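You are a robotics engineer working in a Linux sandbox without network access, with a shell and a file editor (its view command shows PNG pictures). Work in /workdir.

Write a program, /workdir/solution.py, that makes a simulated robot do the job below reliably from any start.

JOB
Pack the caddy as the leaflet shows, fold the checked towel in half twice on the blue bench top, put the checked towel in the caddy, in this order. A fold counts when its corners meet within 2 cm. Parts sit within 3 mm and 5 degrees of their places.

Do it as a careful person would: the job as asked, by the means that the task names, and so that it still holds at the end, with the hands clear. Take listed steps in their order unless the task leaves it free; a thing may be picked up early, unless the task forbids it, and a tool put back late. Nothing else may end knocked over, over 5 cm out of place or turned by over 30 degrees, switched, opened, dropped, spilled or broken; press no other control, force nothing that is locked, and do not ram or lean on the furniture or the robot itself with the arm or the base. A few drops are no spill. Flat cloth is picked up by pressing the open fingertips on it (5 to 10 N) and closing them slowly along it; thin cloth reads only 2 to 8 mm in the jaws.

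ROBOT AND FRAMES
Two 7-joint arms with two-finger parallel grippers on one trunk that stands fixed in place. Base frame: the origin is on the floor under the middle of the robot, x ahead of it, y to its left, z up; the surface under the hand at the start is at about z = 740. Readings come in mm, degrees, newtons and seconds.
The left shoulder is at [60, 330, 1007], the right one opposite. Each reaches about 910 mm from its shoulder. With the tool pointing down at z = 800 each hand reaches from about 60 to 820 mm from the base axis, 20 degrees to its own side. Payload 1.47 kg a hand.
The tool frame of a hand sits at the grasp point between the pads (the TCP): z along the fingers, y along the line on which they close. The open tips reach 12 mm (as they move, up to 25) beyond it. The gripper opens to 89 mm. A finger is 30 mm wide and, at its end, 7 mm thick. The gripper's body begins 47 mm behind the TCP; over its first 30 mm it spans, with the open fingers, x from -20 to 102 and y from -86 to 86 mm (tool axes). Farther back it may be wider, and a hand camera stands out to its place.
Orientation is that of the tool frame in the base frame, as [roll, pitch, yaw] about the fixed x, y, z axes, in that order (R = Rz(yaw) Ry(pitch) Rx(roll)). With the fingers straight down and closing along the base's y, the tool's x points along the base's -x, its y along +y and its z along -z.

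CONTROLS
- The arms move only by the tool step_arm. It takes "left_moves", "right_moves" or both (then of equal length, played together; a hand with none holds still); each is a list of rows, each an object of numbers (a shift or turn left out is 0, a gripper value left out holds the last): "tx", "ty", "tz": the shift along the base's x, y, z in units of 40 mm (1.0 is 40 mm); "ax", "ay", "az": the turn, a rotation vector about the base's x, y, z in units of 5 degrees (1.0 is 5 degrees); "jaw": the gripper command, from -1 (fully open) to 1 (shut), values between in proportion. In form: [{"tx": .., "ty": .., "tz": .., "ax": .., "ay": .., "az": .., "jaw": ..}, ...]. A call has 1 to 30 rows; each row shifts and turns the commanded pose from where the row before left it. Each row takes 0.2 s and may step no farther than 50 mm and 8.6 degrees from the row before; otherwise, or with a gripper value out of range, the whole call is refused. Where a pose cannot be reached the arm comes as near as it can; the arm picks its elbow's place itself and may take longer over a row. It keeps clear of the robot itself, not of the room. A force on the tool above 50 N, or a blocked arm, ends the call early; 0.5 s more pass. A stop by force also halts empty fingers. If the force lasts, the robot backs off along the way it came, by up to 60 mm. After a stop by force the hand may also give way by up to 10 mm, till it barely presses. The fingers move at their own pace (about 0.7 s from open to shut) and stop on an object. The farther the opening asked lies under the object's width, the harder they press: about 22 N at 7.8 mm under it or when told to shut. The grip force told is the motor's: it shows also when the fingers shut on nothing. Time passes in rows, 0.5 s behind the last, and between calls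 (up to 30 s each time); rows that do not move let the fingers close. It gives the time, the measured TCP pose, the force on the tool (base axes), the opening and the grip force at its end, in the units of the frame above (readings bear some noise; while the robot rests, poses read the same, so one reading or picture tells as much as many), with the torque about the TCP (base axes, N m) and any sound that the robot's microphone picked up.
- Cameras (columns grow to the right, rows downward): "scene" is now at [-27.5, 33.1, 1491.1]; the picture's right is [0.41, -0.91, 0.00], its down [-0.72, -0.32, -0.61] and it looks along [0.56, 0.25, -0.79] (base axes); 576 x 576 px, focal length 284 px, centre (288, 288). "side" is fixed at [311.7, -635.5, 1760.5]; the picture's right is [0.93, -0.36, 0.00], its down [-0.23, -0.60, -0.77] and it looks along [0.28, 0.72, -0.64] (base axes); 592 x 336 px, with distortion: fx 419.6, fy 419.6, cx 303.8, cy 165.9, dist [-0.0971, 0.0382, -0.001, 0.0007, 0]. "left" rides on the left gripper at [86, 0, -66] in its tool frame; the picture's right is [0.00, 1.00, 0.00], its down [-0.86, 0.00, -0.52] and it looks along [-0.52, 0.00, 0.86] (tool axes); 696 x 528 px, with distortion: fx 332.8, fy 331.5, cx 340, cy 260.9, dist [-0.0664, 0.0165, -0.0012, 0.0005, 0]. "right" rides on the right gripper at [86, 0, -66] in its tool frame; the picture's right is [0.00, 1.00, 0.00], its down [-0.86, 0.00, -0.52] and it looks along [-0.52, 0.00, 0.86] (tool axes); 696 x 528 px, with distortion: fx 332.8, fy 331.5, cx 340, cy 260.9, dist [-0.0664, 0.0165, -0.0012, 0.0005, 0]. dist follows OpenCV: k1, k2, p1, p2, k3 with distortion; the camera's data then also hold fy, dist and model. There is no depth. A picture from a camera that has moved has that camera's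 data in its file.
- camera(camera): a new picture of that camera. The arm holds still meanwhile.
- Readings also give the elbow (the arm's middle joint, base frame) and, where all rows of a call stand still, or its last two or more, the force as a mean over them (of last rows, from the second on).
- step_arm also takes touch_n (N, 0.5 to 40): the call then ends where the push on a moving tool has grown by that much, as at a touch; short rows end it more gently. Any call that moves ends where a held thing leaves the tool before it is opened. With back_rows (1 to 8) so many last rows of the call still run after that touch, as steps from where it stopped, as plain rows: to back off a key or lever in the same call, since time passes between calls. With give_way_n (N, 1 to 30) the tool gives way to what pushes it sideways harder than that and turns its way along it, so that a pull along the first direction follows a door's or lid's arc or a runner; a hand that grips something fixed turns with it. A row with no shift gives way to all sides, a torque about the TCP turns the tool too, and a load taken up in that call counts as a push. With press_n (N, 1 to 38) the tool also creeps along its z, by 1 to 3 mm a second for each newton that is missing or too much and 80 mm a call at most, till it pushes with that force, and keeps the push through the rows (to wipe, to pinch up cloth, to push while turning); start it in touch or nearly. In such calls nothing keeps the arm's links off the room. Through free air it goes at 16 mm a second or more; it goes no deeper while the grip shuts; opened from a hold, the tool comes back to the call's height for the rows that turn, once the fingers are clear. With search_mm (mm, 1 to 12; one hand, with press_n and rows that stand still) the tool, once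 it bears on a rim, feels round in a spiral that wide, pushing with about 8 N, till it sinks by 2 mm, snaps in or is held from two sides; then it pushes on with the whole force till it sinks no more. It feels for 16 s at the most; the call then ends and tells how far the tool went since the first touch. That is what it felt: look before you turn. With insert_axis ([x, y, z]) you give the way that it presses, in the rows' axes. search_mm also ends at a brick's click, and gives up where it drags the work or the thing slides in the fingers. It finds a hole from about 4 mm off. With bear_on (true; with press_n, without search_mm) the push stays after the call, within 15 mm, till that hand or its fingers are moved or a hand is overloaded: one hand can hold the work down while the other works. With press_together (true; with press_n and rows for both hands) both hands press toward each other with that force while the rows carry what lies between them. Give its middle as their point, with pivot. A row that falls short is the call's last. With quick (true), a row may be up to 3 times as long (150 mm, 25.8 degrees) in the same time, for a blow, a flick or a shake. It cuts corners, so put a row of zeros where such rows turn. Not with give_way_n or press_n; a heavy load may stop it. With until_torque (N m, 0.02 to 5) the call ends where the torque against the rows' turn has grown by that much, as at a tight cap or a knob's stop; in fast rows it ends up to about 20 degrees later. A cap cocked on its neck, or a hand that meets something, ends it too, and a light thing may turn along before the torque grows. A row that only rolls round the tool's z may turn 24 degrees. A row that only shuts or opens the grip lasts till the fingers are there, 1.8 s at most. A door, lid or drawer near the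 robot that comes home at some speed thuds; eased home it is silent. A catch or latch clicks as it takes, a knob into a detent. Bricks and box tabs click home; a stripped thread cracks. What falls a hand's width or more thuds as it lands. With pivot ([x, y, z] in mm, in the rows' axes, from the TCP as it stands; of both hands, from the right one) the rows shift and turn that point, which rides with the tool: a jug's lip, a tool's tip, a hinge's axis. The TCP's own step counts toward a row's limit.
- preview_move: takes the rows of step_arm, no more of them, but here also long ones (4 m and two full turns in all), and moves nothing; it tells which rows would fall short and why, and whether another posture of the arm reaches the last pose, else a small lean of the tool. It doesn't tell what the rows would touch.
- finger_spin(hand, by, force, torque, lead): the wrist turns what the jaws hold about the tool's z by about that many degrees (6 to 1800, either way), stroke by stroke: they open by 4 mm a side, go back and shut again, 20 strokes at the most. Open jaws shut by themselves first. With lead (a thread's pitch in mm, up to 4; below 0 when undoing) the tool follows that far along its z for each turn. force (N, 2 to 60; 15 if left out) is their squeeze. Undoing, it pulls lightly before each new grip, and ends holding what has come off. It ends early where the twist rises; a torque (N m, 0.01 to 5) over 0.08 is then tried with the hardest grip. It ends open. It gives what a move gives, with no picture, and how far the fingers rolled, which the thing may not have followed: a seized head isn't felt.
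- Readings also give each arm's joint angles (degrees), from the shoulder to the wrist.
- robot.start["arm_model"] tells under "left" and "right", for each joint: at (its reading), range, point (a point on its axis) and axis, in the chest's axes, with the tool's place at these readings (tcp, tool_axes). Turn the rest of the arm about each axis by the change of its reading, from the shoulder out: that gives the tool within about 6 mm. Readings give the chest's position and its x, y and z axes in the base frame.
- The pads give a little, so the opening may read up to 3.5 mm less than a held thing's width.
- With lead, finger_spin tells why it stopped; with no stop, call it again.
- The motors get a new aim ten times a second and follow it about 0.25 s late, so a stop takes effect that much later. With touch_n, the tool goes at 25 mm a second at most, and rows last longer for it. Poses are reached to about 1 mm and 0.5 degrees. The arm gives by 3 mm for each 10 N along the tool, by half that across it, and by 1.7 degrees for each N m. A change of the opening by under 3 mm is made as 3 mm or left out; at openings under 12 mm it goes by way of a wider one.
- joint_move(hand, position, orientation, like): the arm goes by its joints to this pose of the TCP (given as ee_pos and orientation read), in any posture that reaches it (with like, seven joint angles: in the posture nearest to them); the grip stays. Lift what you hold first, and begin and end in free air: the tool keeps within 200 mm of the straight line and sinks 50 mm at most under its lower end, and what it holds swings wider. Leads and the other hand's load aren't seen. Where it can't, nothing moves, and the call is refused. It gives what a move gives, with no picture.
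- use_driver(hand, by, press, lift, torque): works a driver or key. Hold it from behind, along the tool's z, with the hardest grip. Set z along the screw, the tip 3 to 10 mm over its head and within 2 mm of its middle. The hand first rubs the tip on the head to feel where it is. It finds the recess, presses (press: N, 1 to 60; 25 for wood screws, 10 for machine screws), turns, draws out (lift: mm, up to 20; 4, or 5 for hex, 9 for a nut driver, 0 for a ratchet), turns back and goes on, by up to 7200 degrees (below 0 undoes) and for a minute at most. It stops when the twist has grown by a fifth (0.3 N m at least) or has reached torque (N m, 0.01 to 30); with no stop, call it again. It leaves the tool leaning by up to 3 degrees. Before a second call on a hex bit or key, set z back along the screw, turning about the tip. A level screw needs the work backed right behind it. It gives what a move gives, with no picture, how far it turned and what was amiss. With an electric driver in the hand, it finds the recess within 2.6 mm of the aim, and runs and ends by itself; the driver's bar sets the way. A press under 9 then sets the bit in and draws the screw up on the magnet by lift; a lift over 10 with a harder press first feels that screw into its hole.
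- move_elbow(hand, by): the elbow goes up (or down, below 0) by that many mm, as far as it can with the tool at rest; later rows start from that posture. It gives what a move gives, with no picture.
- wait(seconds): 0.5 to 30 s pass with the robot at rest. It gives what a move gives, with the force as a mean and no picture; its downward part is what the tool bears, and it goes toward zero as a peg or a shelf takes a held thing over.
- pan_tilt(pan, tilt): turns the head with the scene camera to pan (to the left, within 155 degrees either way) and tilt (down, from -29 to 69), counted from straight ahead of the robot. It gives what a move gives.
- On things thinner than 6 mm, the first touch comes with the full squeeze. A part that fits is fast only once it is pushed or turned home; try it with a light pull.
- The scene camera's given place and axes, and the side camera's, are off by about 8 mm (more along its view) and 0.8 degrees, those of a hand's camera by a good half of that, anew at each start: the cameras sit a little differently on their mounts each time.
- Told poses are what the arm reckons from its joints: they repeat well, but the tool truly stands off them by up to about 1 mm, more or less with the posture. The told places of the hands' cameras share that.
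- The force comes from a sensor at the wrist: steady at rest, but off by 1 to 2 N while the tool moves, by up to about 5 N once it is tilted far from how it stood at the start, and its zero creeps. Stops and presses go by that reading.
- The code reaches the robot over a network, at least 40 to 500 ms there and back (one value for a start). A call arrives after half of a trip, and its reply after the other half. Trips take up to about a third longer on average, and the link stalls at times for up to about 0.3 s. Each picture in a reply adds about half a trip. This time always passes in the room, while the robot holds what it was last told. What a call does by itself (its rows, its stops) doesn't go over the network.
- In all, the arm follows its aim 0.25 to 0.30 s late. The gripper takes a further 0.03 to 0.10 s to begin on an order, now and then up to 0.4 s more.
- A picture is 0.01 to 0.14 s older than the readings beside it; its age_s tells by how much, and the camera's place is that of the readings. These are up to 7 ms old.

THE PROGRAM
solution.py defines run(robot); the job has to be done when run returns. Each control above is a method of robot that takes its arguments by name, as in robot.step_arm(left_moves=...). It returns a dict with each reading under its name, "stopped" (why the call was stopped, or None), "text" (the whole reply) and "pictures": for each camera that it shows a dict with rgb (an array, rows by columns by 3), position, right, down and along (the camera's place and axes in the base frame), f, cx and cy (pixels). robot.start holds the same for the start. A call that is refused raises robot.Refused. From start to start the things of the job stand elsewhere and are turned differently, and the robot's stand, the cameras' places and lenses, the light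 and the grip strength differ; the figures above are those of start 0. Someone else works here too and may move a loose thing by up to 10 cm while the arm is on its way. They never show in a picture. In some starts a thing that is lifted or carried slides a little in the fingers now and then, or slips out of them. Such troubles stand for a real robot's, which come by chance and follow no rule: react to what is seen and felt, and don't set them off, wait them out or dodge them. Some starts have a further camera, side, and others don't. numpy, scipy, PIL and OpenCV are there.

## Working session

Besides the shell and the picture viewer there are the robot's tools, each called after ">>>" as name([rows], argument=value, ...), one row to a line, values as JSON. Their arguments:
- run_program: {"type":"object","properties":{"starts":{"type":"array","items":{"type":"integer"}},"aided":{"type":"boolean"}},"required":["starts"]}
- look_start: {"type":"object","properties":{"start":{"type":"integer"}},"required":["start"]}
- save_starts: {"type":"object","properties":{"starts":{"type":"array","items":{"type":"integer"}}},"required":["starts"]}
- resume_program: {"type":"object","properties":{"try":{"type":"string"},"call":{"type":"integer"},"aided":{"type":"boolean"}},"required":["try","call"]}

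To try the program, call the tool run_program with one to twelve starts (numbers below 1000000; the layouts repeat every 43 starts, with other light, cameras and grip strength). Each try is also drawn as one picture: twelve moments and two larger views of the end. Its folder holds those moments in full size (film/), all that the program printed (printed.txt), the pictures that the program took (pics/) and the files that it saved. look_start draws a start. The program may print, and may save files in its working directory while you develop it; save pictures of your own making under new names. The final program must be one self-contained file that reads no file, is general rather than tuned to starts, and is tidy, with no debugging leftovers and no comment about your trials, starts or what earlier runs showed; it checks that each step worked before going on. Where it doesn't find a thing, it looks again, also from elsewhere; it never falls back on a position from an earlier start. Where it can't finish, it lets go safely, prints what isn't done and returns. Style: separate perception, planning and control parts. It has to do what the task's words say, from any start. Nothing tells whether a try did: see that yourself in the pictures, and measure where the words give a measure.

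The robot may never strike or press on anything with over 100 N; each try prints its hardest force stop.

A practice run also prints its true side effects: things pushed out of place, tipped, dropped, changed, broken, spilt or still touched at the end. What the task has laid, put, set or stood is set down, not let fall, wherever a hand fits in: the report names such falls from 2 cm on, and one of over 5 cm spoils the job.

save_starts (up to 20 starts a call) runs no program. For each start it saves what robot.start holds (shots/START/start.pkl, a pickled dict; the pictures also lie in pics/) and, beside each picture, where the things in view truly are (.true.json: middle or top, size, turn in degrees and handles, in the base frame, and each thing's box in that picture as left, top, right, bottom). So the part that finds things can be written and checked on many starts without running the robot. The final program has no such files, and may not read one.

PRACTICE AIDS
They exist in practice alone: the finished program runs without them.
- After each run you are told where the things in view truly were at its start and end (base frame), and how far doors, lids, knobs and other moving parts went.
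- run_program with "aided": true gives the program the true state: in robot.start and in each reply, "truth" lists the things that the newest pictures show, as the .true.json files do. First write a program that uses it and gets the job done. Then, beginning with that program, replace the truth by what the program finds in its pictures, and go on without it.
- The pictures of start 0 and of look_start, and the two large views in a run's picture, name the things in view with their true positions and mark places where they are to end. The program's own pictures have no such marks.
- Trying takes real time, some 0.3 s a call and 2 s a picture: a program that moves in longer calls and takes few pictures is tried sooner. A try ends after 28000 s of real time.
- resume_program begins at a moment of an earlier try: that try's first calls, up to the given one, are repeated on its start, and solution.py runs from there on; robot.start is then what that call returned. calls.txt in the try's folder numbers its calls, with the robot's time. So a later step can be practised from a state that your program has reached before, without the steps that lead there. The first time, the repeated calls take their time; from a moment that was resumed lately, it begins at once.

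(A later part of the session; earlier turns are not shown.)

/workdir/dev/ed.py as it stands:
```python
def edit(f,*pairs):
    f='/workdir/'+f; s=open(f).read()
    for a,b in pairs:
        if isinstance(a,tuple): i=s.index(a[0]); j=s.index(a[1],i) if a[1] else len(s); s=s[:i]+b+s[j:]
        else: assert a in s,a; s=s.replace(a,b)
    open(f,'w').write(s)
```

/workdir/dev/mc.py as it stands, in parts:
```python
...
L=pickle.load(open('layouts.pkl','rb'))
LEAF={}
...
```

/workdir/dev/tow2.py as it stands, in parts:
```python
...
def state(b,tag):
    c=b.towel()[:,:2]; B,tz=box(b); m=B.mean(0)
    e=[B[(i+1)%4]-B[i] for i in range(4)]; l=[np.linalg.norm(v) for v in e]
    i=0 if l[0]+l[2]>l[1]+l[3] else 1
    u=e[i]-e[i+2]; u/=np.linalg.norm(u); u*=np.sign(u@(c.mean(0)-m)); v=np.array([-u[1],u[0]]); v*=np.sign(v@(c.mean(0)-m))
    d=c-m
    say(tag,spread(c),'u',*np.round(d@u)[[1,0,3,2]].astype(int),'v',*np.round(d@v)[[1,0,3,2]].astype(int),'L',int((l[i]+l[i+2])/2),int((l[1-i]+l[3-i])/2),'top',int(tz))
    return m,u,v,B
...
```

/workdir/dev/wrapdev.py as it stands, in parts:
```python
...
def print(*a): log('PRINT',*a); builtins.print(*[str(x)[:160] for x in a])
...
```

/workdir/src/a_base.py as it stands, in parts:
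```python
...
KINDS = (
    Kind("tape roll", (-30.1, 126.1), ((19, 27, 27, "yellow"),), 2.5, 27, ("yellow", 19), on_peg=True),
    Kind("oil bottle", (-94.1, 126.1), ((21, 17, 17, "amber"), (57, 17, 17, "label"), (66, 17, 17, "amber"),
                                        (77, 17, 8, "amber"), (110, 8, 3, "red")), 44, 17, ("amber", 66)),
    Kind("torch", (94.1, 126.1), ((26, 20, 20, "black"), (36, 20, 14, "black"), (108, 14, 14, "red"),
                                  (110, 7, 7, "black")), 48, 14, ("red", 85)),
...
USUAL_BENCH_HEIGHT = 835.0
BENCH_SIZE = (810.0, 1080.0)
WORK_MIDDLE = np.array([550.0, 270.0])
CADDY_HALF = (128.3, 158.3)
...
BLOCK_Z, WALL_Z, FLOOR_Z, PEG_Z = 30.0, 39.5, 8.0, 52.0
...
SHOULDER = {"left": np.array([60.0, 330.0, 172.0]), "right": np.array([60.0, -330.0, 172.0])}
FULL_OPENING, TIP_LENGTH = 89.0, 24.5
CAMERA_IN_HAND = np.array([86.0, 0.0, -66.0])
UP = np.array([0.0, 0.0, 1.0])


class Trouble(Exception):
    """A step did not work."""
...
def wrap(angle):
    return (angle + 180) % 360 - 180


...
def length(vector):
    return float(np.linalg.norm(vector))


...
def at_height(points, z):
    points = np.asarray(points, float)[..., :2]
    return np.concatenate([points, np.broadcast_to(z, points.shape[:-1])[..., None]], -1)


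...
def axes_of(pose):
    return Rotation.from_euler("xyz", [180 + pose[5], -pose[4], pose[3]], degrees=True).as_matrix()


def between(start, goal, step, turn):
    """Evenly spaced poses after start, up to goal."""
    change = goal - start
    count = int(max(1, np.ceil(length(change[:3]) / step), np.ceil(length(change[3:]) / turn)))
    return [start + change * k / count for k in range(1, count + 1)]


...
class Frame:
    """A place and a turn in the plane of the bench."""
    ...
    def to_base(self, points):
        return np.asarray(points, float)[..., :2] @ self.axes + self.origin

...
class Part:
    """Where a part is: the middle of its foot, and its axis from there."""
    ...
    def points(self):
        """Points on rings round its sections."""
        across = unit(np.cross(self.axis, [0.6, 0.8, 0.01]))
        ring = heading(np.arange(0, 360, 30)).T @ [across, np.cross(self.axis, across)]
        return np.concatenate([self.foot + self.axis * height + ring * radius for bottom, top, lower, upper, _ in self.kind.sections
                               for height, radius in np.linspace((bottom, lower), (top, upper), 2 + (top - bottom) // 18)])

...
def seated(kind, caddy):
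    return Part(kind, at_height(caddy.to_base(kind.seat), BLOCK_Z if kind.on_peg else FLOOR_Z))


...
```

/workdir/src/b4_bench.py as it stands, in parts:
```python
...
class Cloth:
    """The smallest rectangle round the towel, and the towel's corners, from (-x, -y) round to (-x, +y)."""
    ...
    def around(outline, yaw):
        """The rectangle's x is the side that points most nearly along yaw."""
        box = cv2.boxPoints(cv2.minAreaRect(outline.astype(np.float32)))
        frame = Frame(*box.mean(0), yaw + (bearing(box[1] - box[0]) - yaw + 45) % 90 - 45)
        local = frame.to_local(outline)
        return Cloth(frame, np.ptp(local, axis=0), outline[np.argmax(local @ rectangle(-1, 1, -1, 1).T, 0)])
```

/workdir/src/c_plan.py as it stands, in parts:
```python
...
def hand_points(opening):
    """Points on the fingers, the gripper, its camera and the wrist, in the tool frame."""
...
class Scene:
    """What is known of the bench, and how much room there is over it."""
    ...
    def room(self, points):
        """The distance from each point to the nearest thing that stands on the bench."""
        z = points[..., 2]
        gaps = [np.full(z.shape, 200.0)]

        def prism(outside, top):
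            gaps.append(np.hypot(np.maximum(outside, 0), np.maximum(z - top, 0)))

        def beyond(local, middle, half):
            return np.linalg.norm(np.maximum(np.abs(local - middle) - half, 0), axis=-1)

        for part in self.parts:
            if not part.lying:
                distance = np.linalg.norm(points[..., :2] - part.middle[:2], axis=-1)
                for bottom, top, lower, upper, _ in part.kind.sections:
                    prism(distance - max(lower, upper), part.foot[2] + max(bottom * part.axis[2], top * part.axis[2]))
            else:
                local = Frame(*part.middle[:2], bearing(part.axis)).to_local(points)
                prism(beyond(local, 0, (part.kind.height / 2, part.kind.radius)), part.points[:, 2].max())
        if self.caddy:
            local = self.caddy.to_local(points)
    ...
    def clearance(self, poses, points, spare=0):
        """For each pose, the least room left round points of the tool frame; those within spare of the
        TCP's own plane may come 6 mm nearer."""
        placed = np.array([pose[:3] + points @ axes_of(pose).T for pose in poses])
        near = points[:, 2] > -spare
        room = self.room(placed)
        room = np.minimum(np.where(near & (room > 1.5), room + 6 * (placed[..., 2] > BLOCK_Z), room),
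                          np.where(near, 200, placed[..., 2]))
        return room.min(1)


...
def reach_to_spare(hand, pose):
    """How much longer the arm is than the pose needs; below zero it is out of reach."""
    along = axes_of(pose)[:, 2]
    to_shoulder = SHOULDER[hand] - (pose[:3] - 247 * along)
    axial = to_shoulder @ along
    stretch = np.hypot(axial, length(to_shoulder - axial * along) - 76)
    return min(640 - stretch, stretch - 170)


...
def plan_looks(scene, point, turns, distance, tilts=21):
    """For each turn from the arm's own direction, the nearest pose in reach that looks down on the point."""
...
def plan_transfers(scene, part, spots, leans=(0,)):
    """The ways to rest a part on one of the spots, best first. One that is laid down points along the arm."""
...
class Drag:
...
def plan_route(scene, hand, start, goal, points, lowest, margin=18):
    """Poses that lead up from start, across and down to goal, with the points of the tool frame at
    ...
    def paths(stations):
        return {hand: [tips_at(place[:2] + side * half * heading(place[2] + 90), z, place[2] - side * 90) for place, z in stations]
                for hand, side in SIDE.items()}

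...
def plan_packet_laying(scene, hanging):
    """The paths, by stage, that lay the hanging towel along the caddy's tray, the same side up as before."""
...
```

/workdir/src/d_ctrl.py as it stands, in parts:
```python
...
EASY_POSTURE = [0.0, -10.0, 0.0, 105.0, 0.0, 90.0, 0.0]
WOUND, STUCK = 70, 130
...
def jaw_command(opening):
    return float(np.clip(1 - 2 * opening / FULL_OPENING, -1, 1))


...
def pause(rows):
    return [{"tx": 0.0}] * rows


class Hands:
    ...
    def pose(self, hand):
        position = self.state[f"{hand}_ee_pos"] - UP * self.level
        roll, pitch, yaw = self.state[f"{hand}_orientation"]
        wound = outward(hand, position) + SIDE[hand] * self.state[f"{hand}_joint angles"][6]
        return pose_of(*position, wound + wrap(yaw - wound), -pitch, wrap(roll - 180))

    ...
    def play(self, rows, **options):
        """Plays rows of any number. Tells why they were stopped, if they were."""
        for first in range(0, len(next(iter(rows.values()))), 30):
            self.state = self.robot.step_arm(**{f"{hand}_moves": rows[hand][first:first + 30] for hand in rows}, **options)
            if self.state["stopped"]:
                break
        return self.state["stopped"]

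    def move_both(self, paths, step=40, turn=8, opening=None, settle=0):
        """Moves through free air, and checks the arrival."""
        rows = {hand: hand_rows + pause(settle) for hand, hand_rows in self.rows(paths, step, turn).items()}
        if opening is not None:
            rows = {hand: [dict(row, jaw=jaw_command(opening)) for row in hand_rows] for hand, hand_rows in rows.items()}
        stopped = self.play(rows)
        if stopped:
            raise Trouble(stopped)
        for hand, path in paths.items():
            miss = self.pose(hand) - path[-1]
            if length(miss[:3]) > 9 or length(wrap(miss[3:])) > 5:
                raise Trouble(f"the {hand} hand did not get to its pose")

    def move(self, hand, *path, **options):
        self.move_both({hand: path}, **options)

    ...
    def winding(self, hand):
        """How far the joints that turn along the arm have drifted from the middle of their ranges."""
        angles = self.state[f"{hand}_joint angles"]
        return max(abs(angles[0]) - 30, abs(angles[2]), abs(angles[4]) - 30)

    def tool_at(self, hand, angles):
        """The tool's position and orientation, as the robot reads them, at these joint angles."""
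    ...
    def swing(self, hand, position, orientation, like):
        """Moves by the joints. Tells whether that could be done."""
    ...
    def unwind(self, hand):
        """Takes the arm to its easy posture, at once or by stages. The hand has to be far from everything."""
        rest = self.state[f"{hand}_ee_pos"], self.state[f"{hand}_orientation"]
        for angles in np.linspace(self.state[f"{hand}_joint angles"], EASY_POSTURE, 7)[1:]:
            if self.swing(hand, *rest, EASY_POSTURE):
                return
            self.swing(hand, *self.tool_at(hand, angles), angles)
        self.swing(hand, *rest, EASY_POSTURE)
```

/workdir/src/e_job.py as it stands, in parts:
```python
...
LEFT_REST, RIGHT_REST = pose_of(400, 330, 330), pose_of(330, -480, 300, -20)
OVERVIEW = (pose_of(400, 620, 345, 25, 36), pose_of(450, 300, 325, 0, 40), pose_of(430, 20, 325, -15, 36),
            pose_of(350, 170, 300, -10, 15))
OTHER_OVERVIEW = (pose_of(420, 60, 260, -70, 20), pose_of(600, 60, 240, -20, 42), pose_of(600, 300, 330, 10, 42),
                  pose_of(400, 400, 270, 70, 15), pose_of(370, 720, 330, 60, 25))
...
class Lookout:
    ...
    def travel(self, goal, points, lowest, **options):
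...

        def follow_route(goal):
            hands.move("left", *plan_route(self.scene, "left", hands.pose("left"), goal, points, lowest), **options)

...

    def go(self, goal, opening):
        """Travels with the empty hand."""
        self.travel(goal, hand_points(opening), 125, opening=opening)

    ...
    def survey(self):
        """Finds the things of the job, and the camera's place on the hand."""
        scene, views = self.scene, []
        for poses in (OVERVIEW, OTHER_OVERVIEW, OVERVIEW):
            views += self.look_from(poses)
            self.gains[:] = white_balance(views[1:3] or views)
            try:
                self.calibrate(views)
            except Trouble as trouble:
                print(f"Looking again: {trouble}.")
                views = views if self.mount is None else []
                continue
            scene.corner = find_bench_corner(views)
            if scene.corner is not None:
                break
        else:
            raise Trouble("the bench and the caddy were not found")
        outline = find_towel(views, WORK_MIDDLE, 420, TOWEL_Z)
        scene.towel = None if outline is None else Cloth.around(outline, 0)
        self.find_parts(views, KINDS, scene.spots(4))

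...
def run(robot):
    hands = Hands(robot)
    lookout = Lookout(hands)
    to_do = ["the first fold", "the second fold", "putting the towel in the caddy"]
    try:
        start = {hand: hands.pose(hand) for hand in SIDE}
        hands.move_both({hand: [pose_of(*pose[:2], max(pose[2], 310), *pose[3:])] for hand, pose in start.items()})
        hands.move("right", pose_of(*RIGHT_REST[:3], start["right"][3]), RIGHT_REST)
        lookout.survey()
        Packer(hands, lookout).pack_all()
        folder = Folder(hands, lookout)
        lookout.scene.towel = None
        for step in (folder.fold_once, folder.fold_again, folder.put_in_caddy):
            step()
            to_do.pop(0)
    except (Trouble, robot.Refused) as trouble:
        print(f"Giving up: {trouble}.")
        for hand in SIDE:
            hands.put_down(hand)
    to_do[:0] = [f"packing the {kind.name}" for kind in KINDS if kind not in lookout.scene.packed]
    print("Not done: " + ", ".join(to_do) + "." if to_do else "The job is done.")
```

```bash
cd /workdir/dev; cat > /tmp/e10.py <<'EOF'
from ed import edit
edit('src/a_base.py',
('BENCH_SIZE = (810.0, 1080.0)\n','BENCH_SIZE, GAP_TO_WALLS = (810.0, 1080.0), 35.0\n'),
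('CAMERA_IN_HAND = np.array([86.0, 0.0, -66.0])\n','CAMERA_IN_HAND = np.array([86.0, 0.0, -66.0])\nWRIST_IN_HAND, WRIST_RADIUS = np.array([-76.0, 0.0, -247.0]), 72.0\n'),
('''    count = int(max(1, np.ceil(length(change[:3]) / step), np.ceil(length(change[3:]) / turn)))
''','''    angle = np.hypot(abs(change[3]) + abs(change[5]), change[4])
    count = int(max(1, np.ceil(length(change[:3]) / step), np.ceil(angle / turn)))
'''))
edit('src/c_plan.py',
('''        """The distance from each point to the nearest thing that stands on the bench."""''','''        """The distance from each point to the nearest thing that stands on the bench, or to the walls behind it."""'''),
('''        for part in self.parts:
            if not part.lying:''','''        if self.corner is not None:
            gaps.append(np.min(self.corner + BENCH_SIZE + GAP_TO_WALLS - points[..., :2], -1).clip(0))
        for part in self.parts:
            if not part.lying:'''),
('''        TCP's own plane may come 6 mm nearer."""''','''        TCP's own plane may come 6 mm nearer. The wrist's joint hangs below a hand that is tilted far."""'''),
('''        return room.min(1)
''','''        wrists = np.array([pose[:3] + axes_of(pose) @ WRIST_IN_HAND for pose in poses])
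        wrist_room = np.minimum(self.room(wrists), wrists[:, 2]) - WRIST_RADIUS
        return np.minimum(room.min(1), np.where(np.array(poses)[:, 4] > 40, wrist_room, np.inf))
'''),
('''    to_shoulder = SHOULDER[hand] - (pose[:3] - 247 * along)''','''    to_shoulder = SHOULDER[hand] - (pose[:3] + WRIST_IN_HAND[2] * along)'''),
('length(to_shoulder - axial * along) - 76)','length(to_shoulder - axial * along) + WRIST_IN_HAND[0])'))
edit('src/d_ctrl.py',
(('        """Takes the arm to its easy posture, at once',None),'''        """Takes the arm to its easy posture: at once, or else by stages that turn a flipped wrist back.
        The hand has to be far from everything."""
        rest = self.state[f"{hand}_ee_pos"], self.state[f"{hand}_orientation"]
        if self.swing(hand, *rest, EASY_POSTURE):
            return
        start = np.array(self.state[f"{hand}_joint angles"])
        stages = [start] + [np.array([0, -25, 0, 120, twist * start[4], bend, twist * start[6]])
                            for twist, bend in ((1, 0.4 * start[5]), (1, 35), (0, 40))]
        for stage, following in zip(stages, stages[1:]):
            for angles in ((stage + following) / 2, following):
                self.swing(hand, *self.tool_at(hand, angles), angles)
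        self.swing(hand, *rest, EASY_POSTURE)
'''),
('''            self.state = self.robot.step_arm(**{f"{hand}_moves": rows[hand][first:first + 30] for hand in rows}, **options)
''','''            try:
                self.state = self.robot.step_arm(**{f"{hand}_moves": rows[hand][first:first + 30] for hand in rows}, **options)
            except self.robot.Refused as refusal:
                raise Trouble(str(refusal)) from refusal
'''),
(('    def move_both(','    def move(self'),'''    def move_both(self, paths, step=40, turn=8, opening=None, settle=0, slack=1):
        """Moves through free air, and checks the arrival."""
        rows = {hand: hand_rows + pause(settle) for hand, hand_rows in self.rows(paths, step, turn).items()}
        if opening is not None:
            rows = {hand: [dict(row, jaw=jaw_command(opening)) for row in hand_rows] for hand, hand_rows in rows.items()}
        stopped = self.play(rows)
        if stopped:
            raise Trouble(stopped)
        for hand, path in paths.items():
            if not self.is_at(hand, path[-1], slack):
                raise Trouble(f"the {hand} hand did not get to its pose")

    def is_at(self, hand, pose, slack=1):
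        miss = self.pose(hand) - pose
        return length(miss[:3]) < 9 * slack and length(wrap(miss[3:])) < 5 * slack

'''))
edit('src/e_job.py',
(('        def follow_route(goal):','    def go(self'),'''        def follow_route(goal, slack):
            hands.move("left", *plan_route(self.scene, "left", hands.pose("left"), goal, points, lowest), slack=slack, **options)

        if hands.winding("left") < WOUND:
            follow_route(goal, np.inf)
            if hands.is_at("left", goal) and hands.winding("left") < STUCK:
                return
        follow_route(LEFT_REST, 9)
        hands.unwind("left")
        follow_route(goal, 1)

'''),
('except (Trouble, robot.Refused) as trouble:','except Trouble as trouble:'))
EOF
./py /tmp/e10.py; cat > t_all.py <<'EOF'
from mc import *
def one(k):
    t,corner=L[k]; c=Frame(*t['caddy']); out=[]
    s=Scene(corner=corner,caddy=c,leaflet=LEAF.get(k),towel=Cloth.around(t['towel'],0),loose={q:Part(q,t['parts'][q.name]) for q in KINDS})
    P=plan_looks(replace(s,corner=None,loose={}),at_height(c.to_base((0,90)),BLOCK_Z),(95,0,-95),230,tilts=(0,35,0))+list(OVERVIEW)+list(OTHER_OVERVIEW)
    gap=min((corner[1]+1115-(p[:3]+hand_points(89)@axes_of(p).T)[:,1]).min() for p in P)
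    for q in KINDS:
        pl=plan_transfers(s,s.loose[q],[seated(q,c).foot]); out.append('%d/%d'%(pl[0].score,pl[0].grasp[4]) if pl else 'NONE')
        del s.loose[q]; s.packed.append(q)
    p=plan_packet_laying(s,163)
    return k,int(gap),int(s.clearance(sum(p.values(),[]),hand_points(30),spare=1).min()),' '.join(out)
with Pool() as P: R=P.map(one,list(L))
print('min wall gap',sorted((r[1],r[0]) for r in R)[:5],'lay',min(r[2] for r in R))
for r in R:
    if 'NONE' in r[3] or min(int(x.split('/')[0]) for x in r[3].split() if x!='NONE')<19: print(r)
EOF
export OMP_NUM_THREADS=1 OPENBLAS_NUM_THREADS=1; ./py t_all.py; ./py mc.py 500
```

```text
27 layouts
('bench', 'lying', 'Drag') 16
('bench', 'lying', 'Transfer') 195
('bench', 'lying', 'Transfer-other') 19
('bench', 'standing', 'Drag') 1
('bench', 'standing', 'Transfer') 200
('bench', 'standing', 'Transfer-other') 2
('block', 'lying', 'Drag') 1
('block', 'lying', 'Transfer') 9
('block', 'standing', 'Transfer') 26
('tray', 'lying', 'Drag') 2
('tray', 'lying', 'Transfer') 11
('tray', 'standing', 'Drag') 3
('tray', 'standing', 'Transfer') 15
max time 2.478608093999995
[]multiprocessing.pool.RemoteTraceback: 
"""
Traceback (most recent call last):
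  File "/workdir/dev/t_all.py", line 5, in one
    P=plan_looks(replace(s,corner=None,loose={}),at_height(c.to_base((0,90)),BLOCK_Z),(95,0,-95),230,tilts=(0,35,0))+list(OVERVIEW)+list(OTHER_OVERVIEW)
                                                                                                                          ^^^^^^^^
NameError: name 'OVERVIEW' is not defined
"""

The above exception was the direct cause of the following exception:

Traceback (most recent call last):
  File "/workdir/dev/t_all.py", line 12, in <module>
    with Pool() as P: R=P.map(one,list(L))
                        ~~~~~^^^^^^^^^^^^^
NameError: name 'OVERVIEW' is not defined
```

```bash
cd /workdir/dev; sed -i "1a exec(open('/workdir/src/e_job.py').read().split('class Lookout')[0])" t_all.py; export OMP_NUM_THREADS=1 OPENBLAS_NUM_THREADS=1; ./py t_all.py
```

```text
min wall gap [(88, 40), (92, 22), (95, 27), (109, 3), (109, 9)] lay 7
(0, 209, 7, '32/0 37/0 36/0 34/0 34/15 26/15 25/30 18/30')
(4, 259, 7, '28/15 35/15 38/0 30/15 35/0 11/-15 32/0 29/0')
(6, 155, 7, '31/0 37/0 38/0 33/0 37/0 27/15 32/0 17/42')
(10, 159, 7, '30/0 38/0 38/0 34/0 31/30 26/15 32/0 17/30')
(11, 159, 7, '8/-15 37/0 38/0 34/0 37/0 24/30 31/0 19/30')
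(17, 109, 7, '32/0 21/-15 38/0 33/0 31/30 15/52 31/0 23/30')
(36, 159, 7, '32/0 37/0 38/0 18/52 36/0 25/30 32/0 21/15')
(39, 109, 7, '32/0 37/0 38/0 33/0 36/0 26/15 29/15 18/60')
```

```bash
cd /workdir/runs; ls | wc -l; for d in */; do [ -f $d/log.txt ] && awk -v d=$d '/> (fold_once|fold_again|put_in_caddy)/{ph=$3} /held thing left/ && / \. [lr] /{ if (ph!="") print d, ph, substr($0,1,110)}' $d/log.txt; done | head; grep -l 'held thing\|left the tool' */printed.txt | tr '\n' ' '; grep -c 'put_in_caddy' */log.txt | grep -vc ':0'; ls | sed 's/_start.*//' | uniq -c | tr '\n' ' ' | tr -s ' '
```

```text
138
008_start205/printed.txt 008_start33/printed.txt 008_start76/printed.txt 021_start0/printed.txt 021_start2/printed.txt 023_start30/printed.txt 024_start10/printed.txt 024_start6/printed.txt 024_start7/printed.txt 025_start12/printed.txt 025_start16/printed.txt 026_start12/printed.txt 026_start16/printed.txt 026_start18/printed.txt 026_start24/printed.txt 042_start27/printed.txt 042_start29/printed.txt 042_start40/printed.txt 26
 1 004 1 005 1 006 8 008 6 009 4 010 6 011 10 012 1 013 1 014 6 015 4 016 6 017 4 018 4 019 5 020 6 021 8 022 2 023 4 024 6 025 8 026 1 027 1 028 1 029 1 030 1 031 1 032 1 033 1 034 1 035 1 036 1 037 1 038 1 039 1 040 1 041 12 042 4 043 1 044 1 045 1 046 1 047 1 048 
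```

```bash
cd /workdir/runs; grep -h 'left the tool' 008_start205/printed.txt 008_start33/printed.txt 008_start76/printed.txt | cut -c1-250; for d in 008_start33 008_start205; do tail -4 $d/printed.txt | cut -c1-200; done; cat ../dev/exp1.py | head -40; ls 008_start33
```

```text
STOP stopped in row 3 (right hand): the held thing left the tool; the commanded pose is now the measured one
STOP stopped in row 3 (left hand): the held thing left the tool; the commanded pose is now the measured one
STOP stopped in row 3 (left hand): the held thing left the tool; the commanded pose is now the measured one
left t 33.2 [520.7, 314.8, 922.6, 96.5, 0.1, 31.0]  q [-24, 30, 30, 88, -8, 97, 105] F [0.1, -0.2, 0.0] w 30.0 0.1
right t 33.2 [541.1, 0.3, 928.1, 96.0, 0.2, 29.8]  q [25, 63, 16, 27, 0, 117, -60] F [0.3, -0.8, 0.4] w 30.5 0.1
TOWEL [[502.0, -65.0, 836.0], [598.0, -26.0, 836.0], [556.0, 329.0, 836.0], [302.0, 221.0, 836.0]] 861.0 0.75
GAPS [-96. -39.   0.] [-254. -108.    0.]
left t 30.0 [562.5, 290.1, 874.2, 6.4, 0.2, -0.1]  q [-8, 13, 13, 117, -4, 50, 14] F [0.0, 0.1, -0.1] w 29.5 0.1
right t 30.0 [587.2, 34.4, 874.1, 6.3, 0.1, 0.1]  q [19, 40, 22, 78, -15, 65, 37] F [-0.1, -0.3, -0.1] w 30.1 0.0
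TOWEL [[345.0, 121.0, 836.0], [578.0, -5.0, 836.0], [564.0, 349.0, 836.0], [553.0, 316.0, 840.0]] 874.0 0.57
GAPS [-233.  126.    0.] [-11. -33.   4.]
OFF=24
def snap(H,tag):
    r=H.robot.camera(camera='left'); t=[t for t in r['truth'] if t['name']=='checked towel']
    if not t: builtins.print(tag,'-'); return
    p=H.pose('left'); c=np.array(t[0]['own_corners'])-UP*835; tip=p[:3]+axes_of(p)[:,2]*TIP_LENGTH
    loc=np.column_stack([Frame(*tip[:2],p[3]).to_local(c),c[:,2]-tip[2]])
    builtins.print(tag,'%d'%np.linalg.norm(c[:,None]-c,axis=-1).max(),str(loc.round().astype(int).tolist()).replace(' ',''))
def run(robot):
    H,K,S,F=restore(robot); F.measure(S.corner+(70,max(60,S.corner[1]+105)-S.corner[1]),180)
    hanging=F.towel.size[0]-OVERHANG+2; laying=plan_packet_laying(S,hanging); plan=plan_packet_grasp(F.towel,S.corner)
    K.go(plan['approach'][0],55); H.move('left',*plan['approach'][1:]); H.move('left',*plan['grasp'],step=10); snap(H,'pre')
    H.shut(['left'],47,10,8)
    H.move('left',*plan['lift'],step=20)
    points = np.concatenate([hand_points(5), box_points((-72+OFF, -8, TIP_LENGTH), (72+OFF, 8, TIP_LENGTH + hanging), 18)])
    upright = laying["hover"][0] * (1, 1, 1, 1, 1, 0) + pose_of(0, 0, 12)
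    H.move("left", *plan_route(S, "left", H.pose("left"), upright, points, 50), step=30)
    H.move("left", *laying["hover"], settle=4); snap(H,'hover')
    H.move("left", *laying["lay"], step=18); snap(H,'laid')
    H.grip(["left"], [15, 30])
    H.move("left", *laying["leave"], step=12); snap(H,'left')
    F.check_in_tray()
calls.txt
film
film.png
pics
printed.txt
solution.py
```

```bash
cd /workdir; ls; wc -l src/*.py; cat build.sh; ls dev; ls runs 2>/dev/null | tail -5
```

```text
build.sh
dev
pics
runs
shots
solution.py
src
start0
view
  251 src/a_base.py
  153 src/b1_view.py
   76 src/b2_caddy.py
  154 src/b3_parts.py
   72 src/b4_bench.py
  411 src/c_plan.py
  160 src/d_ctrl.py
  536 src/e_job.py
 1813 total
#!/bin/bash
# build.sh [final]
cd /workdir; python - "$@" <<'PY'
import sys
parts=['a_base','b1_view','b2_caddy','b3_parts','b4_bench','c_plan','d_ctrl','e_job']
s='\n\n\n'.join(open(f'src/{p}.py').read().strip('\n') for p in parts)+'\n'
if 'final' not in sys.argv: s+=open('dev/wrapdev.py').read()
for a in sys.argv[1:]:
    if a.endswith('.py'): s+=open(a).read()
open('solution.py','w').write(s); compile(s,'s','exec'); print(len(s.splitlines()),'lines')
PY
ba0.py
common.py
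dragtest.py
draw0.py
ed.py
exp1.py
exp2.py
exp3.py
exp4.py
exp5.py
exp_p1.py
exp_p2.py
exp_t2.py
exp_t3.py
exp_t4.py
exp_t5.py
exp_t6.py
exp_t7.py
exp_t8.py
explib.py
gains.pkl
keys.py
kin.py
knock.py
lastpics.py
lay.py
layouts.pkl
leaf.py
m0.npy
mc.py
mcdraw.py
mkresume.py
mounts.pkl
multi.py
pl.py
post.py
py
seats.py
see_exp.py
seepics.py
spread.py
t_all.py
t_bench.py
t_cad.py
t_col.py
t_dim.py
t_f2.py
t_lay.py
t_parts.py
t_parts2.py
t_plan.py
t_reach.py
tab.py
tail.py
tow.py
tow2.py
v.py
wrapdev.py
044_start35
045_start35
046_start35
047_start35
048_start35
```

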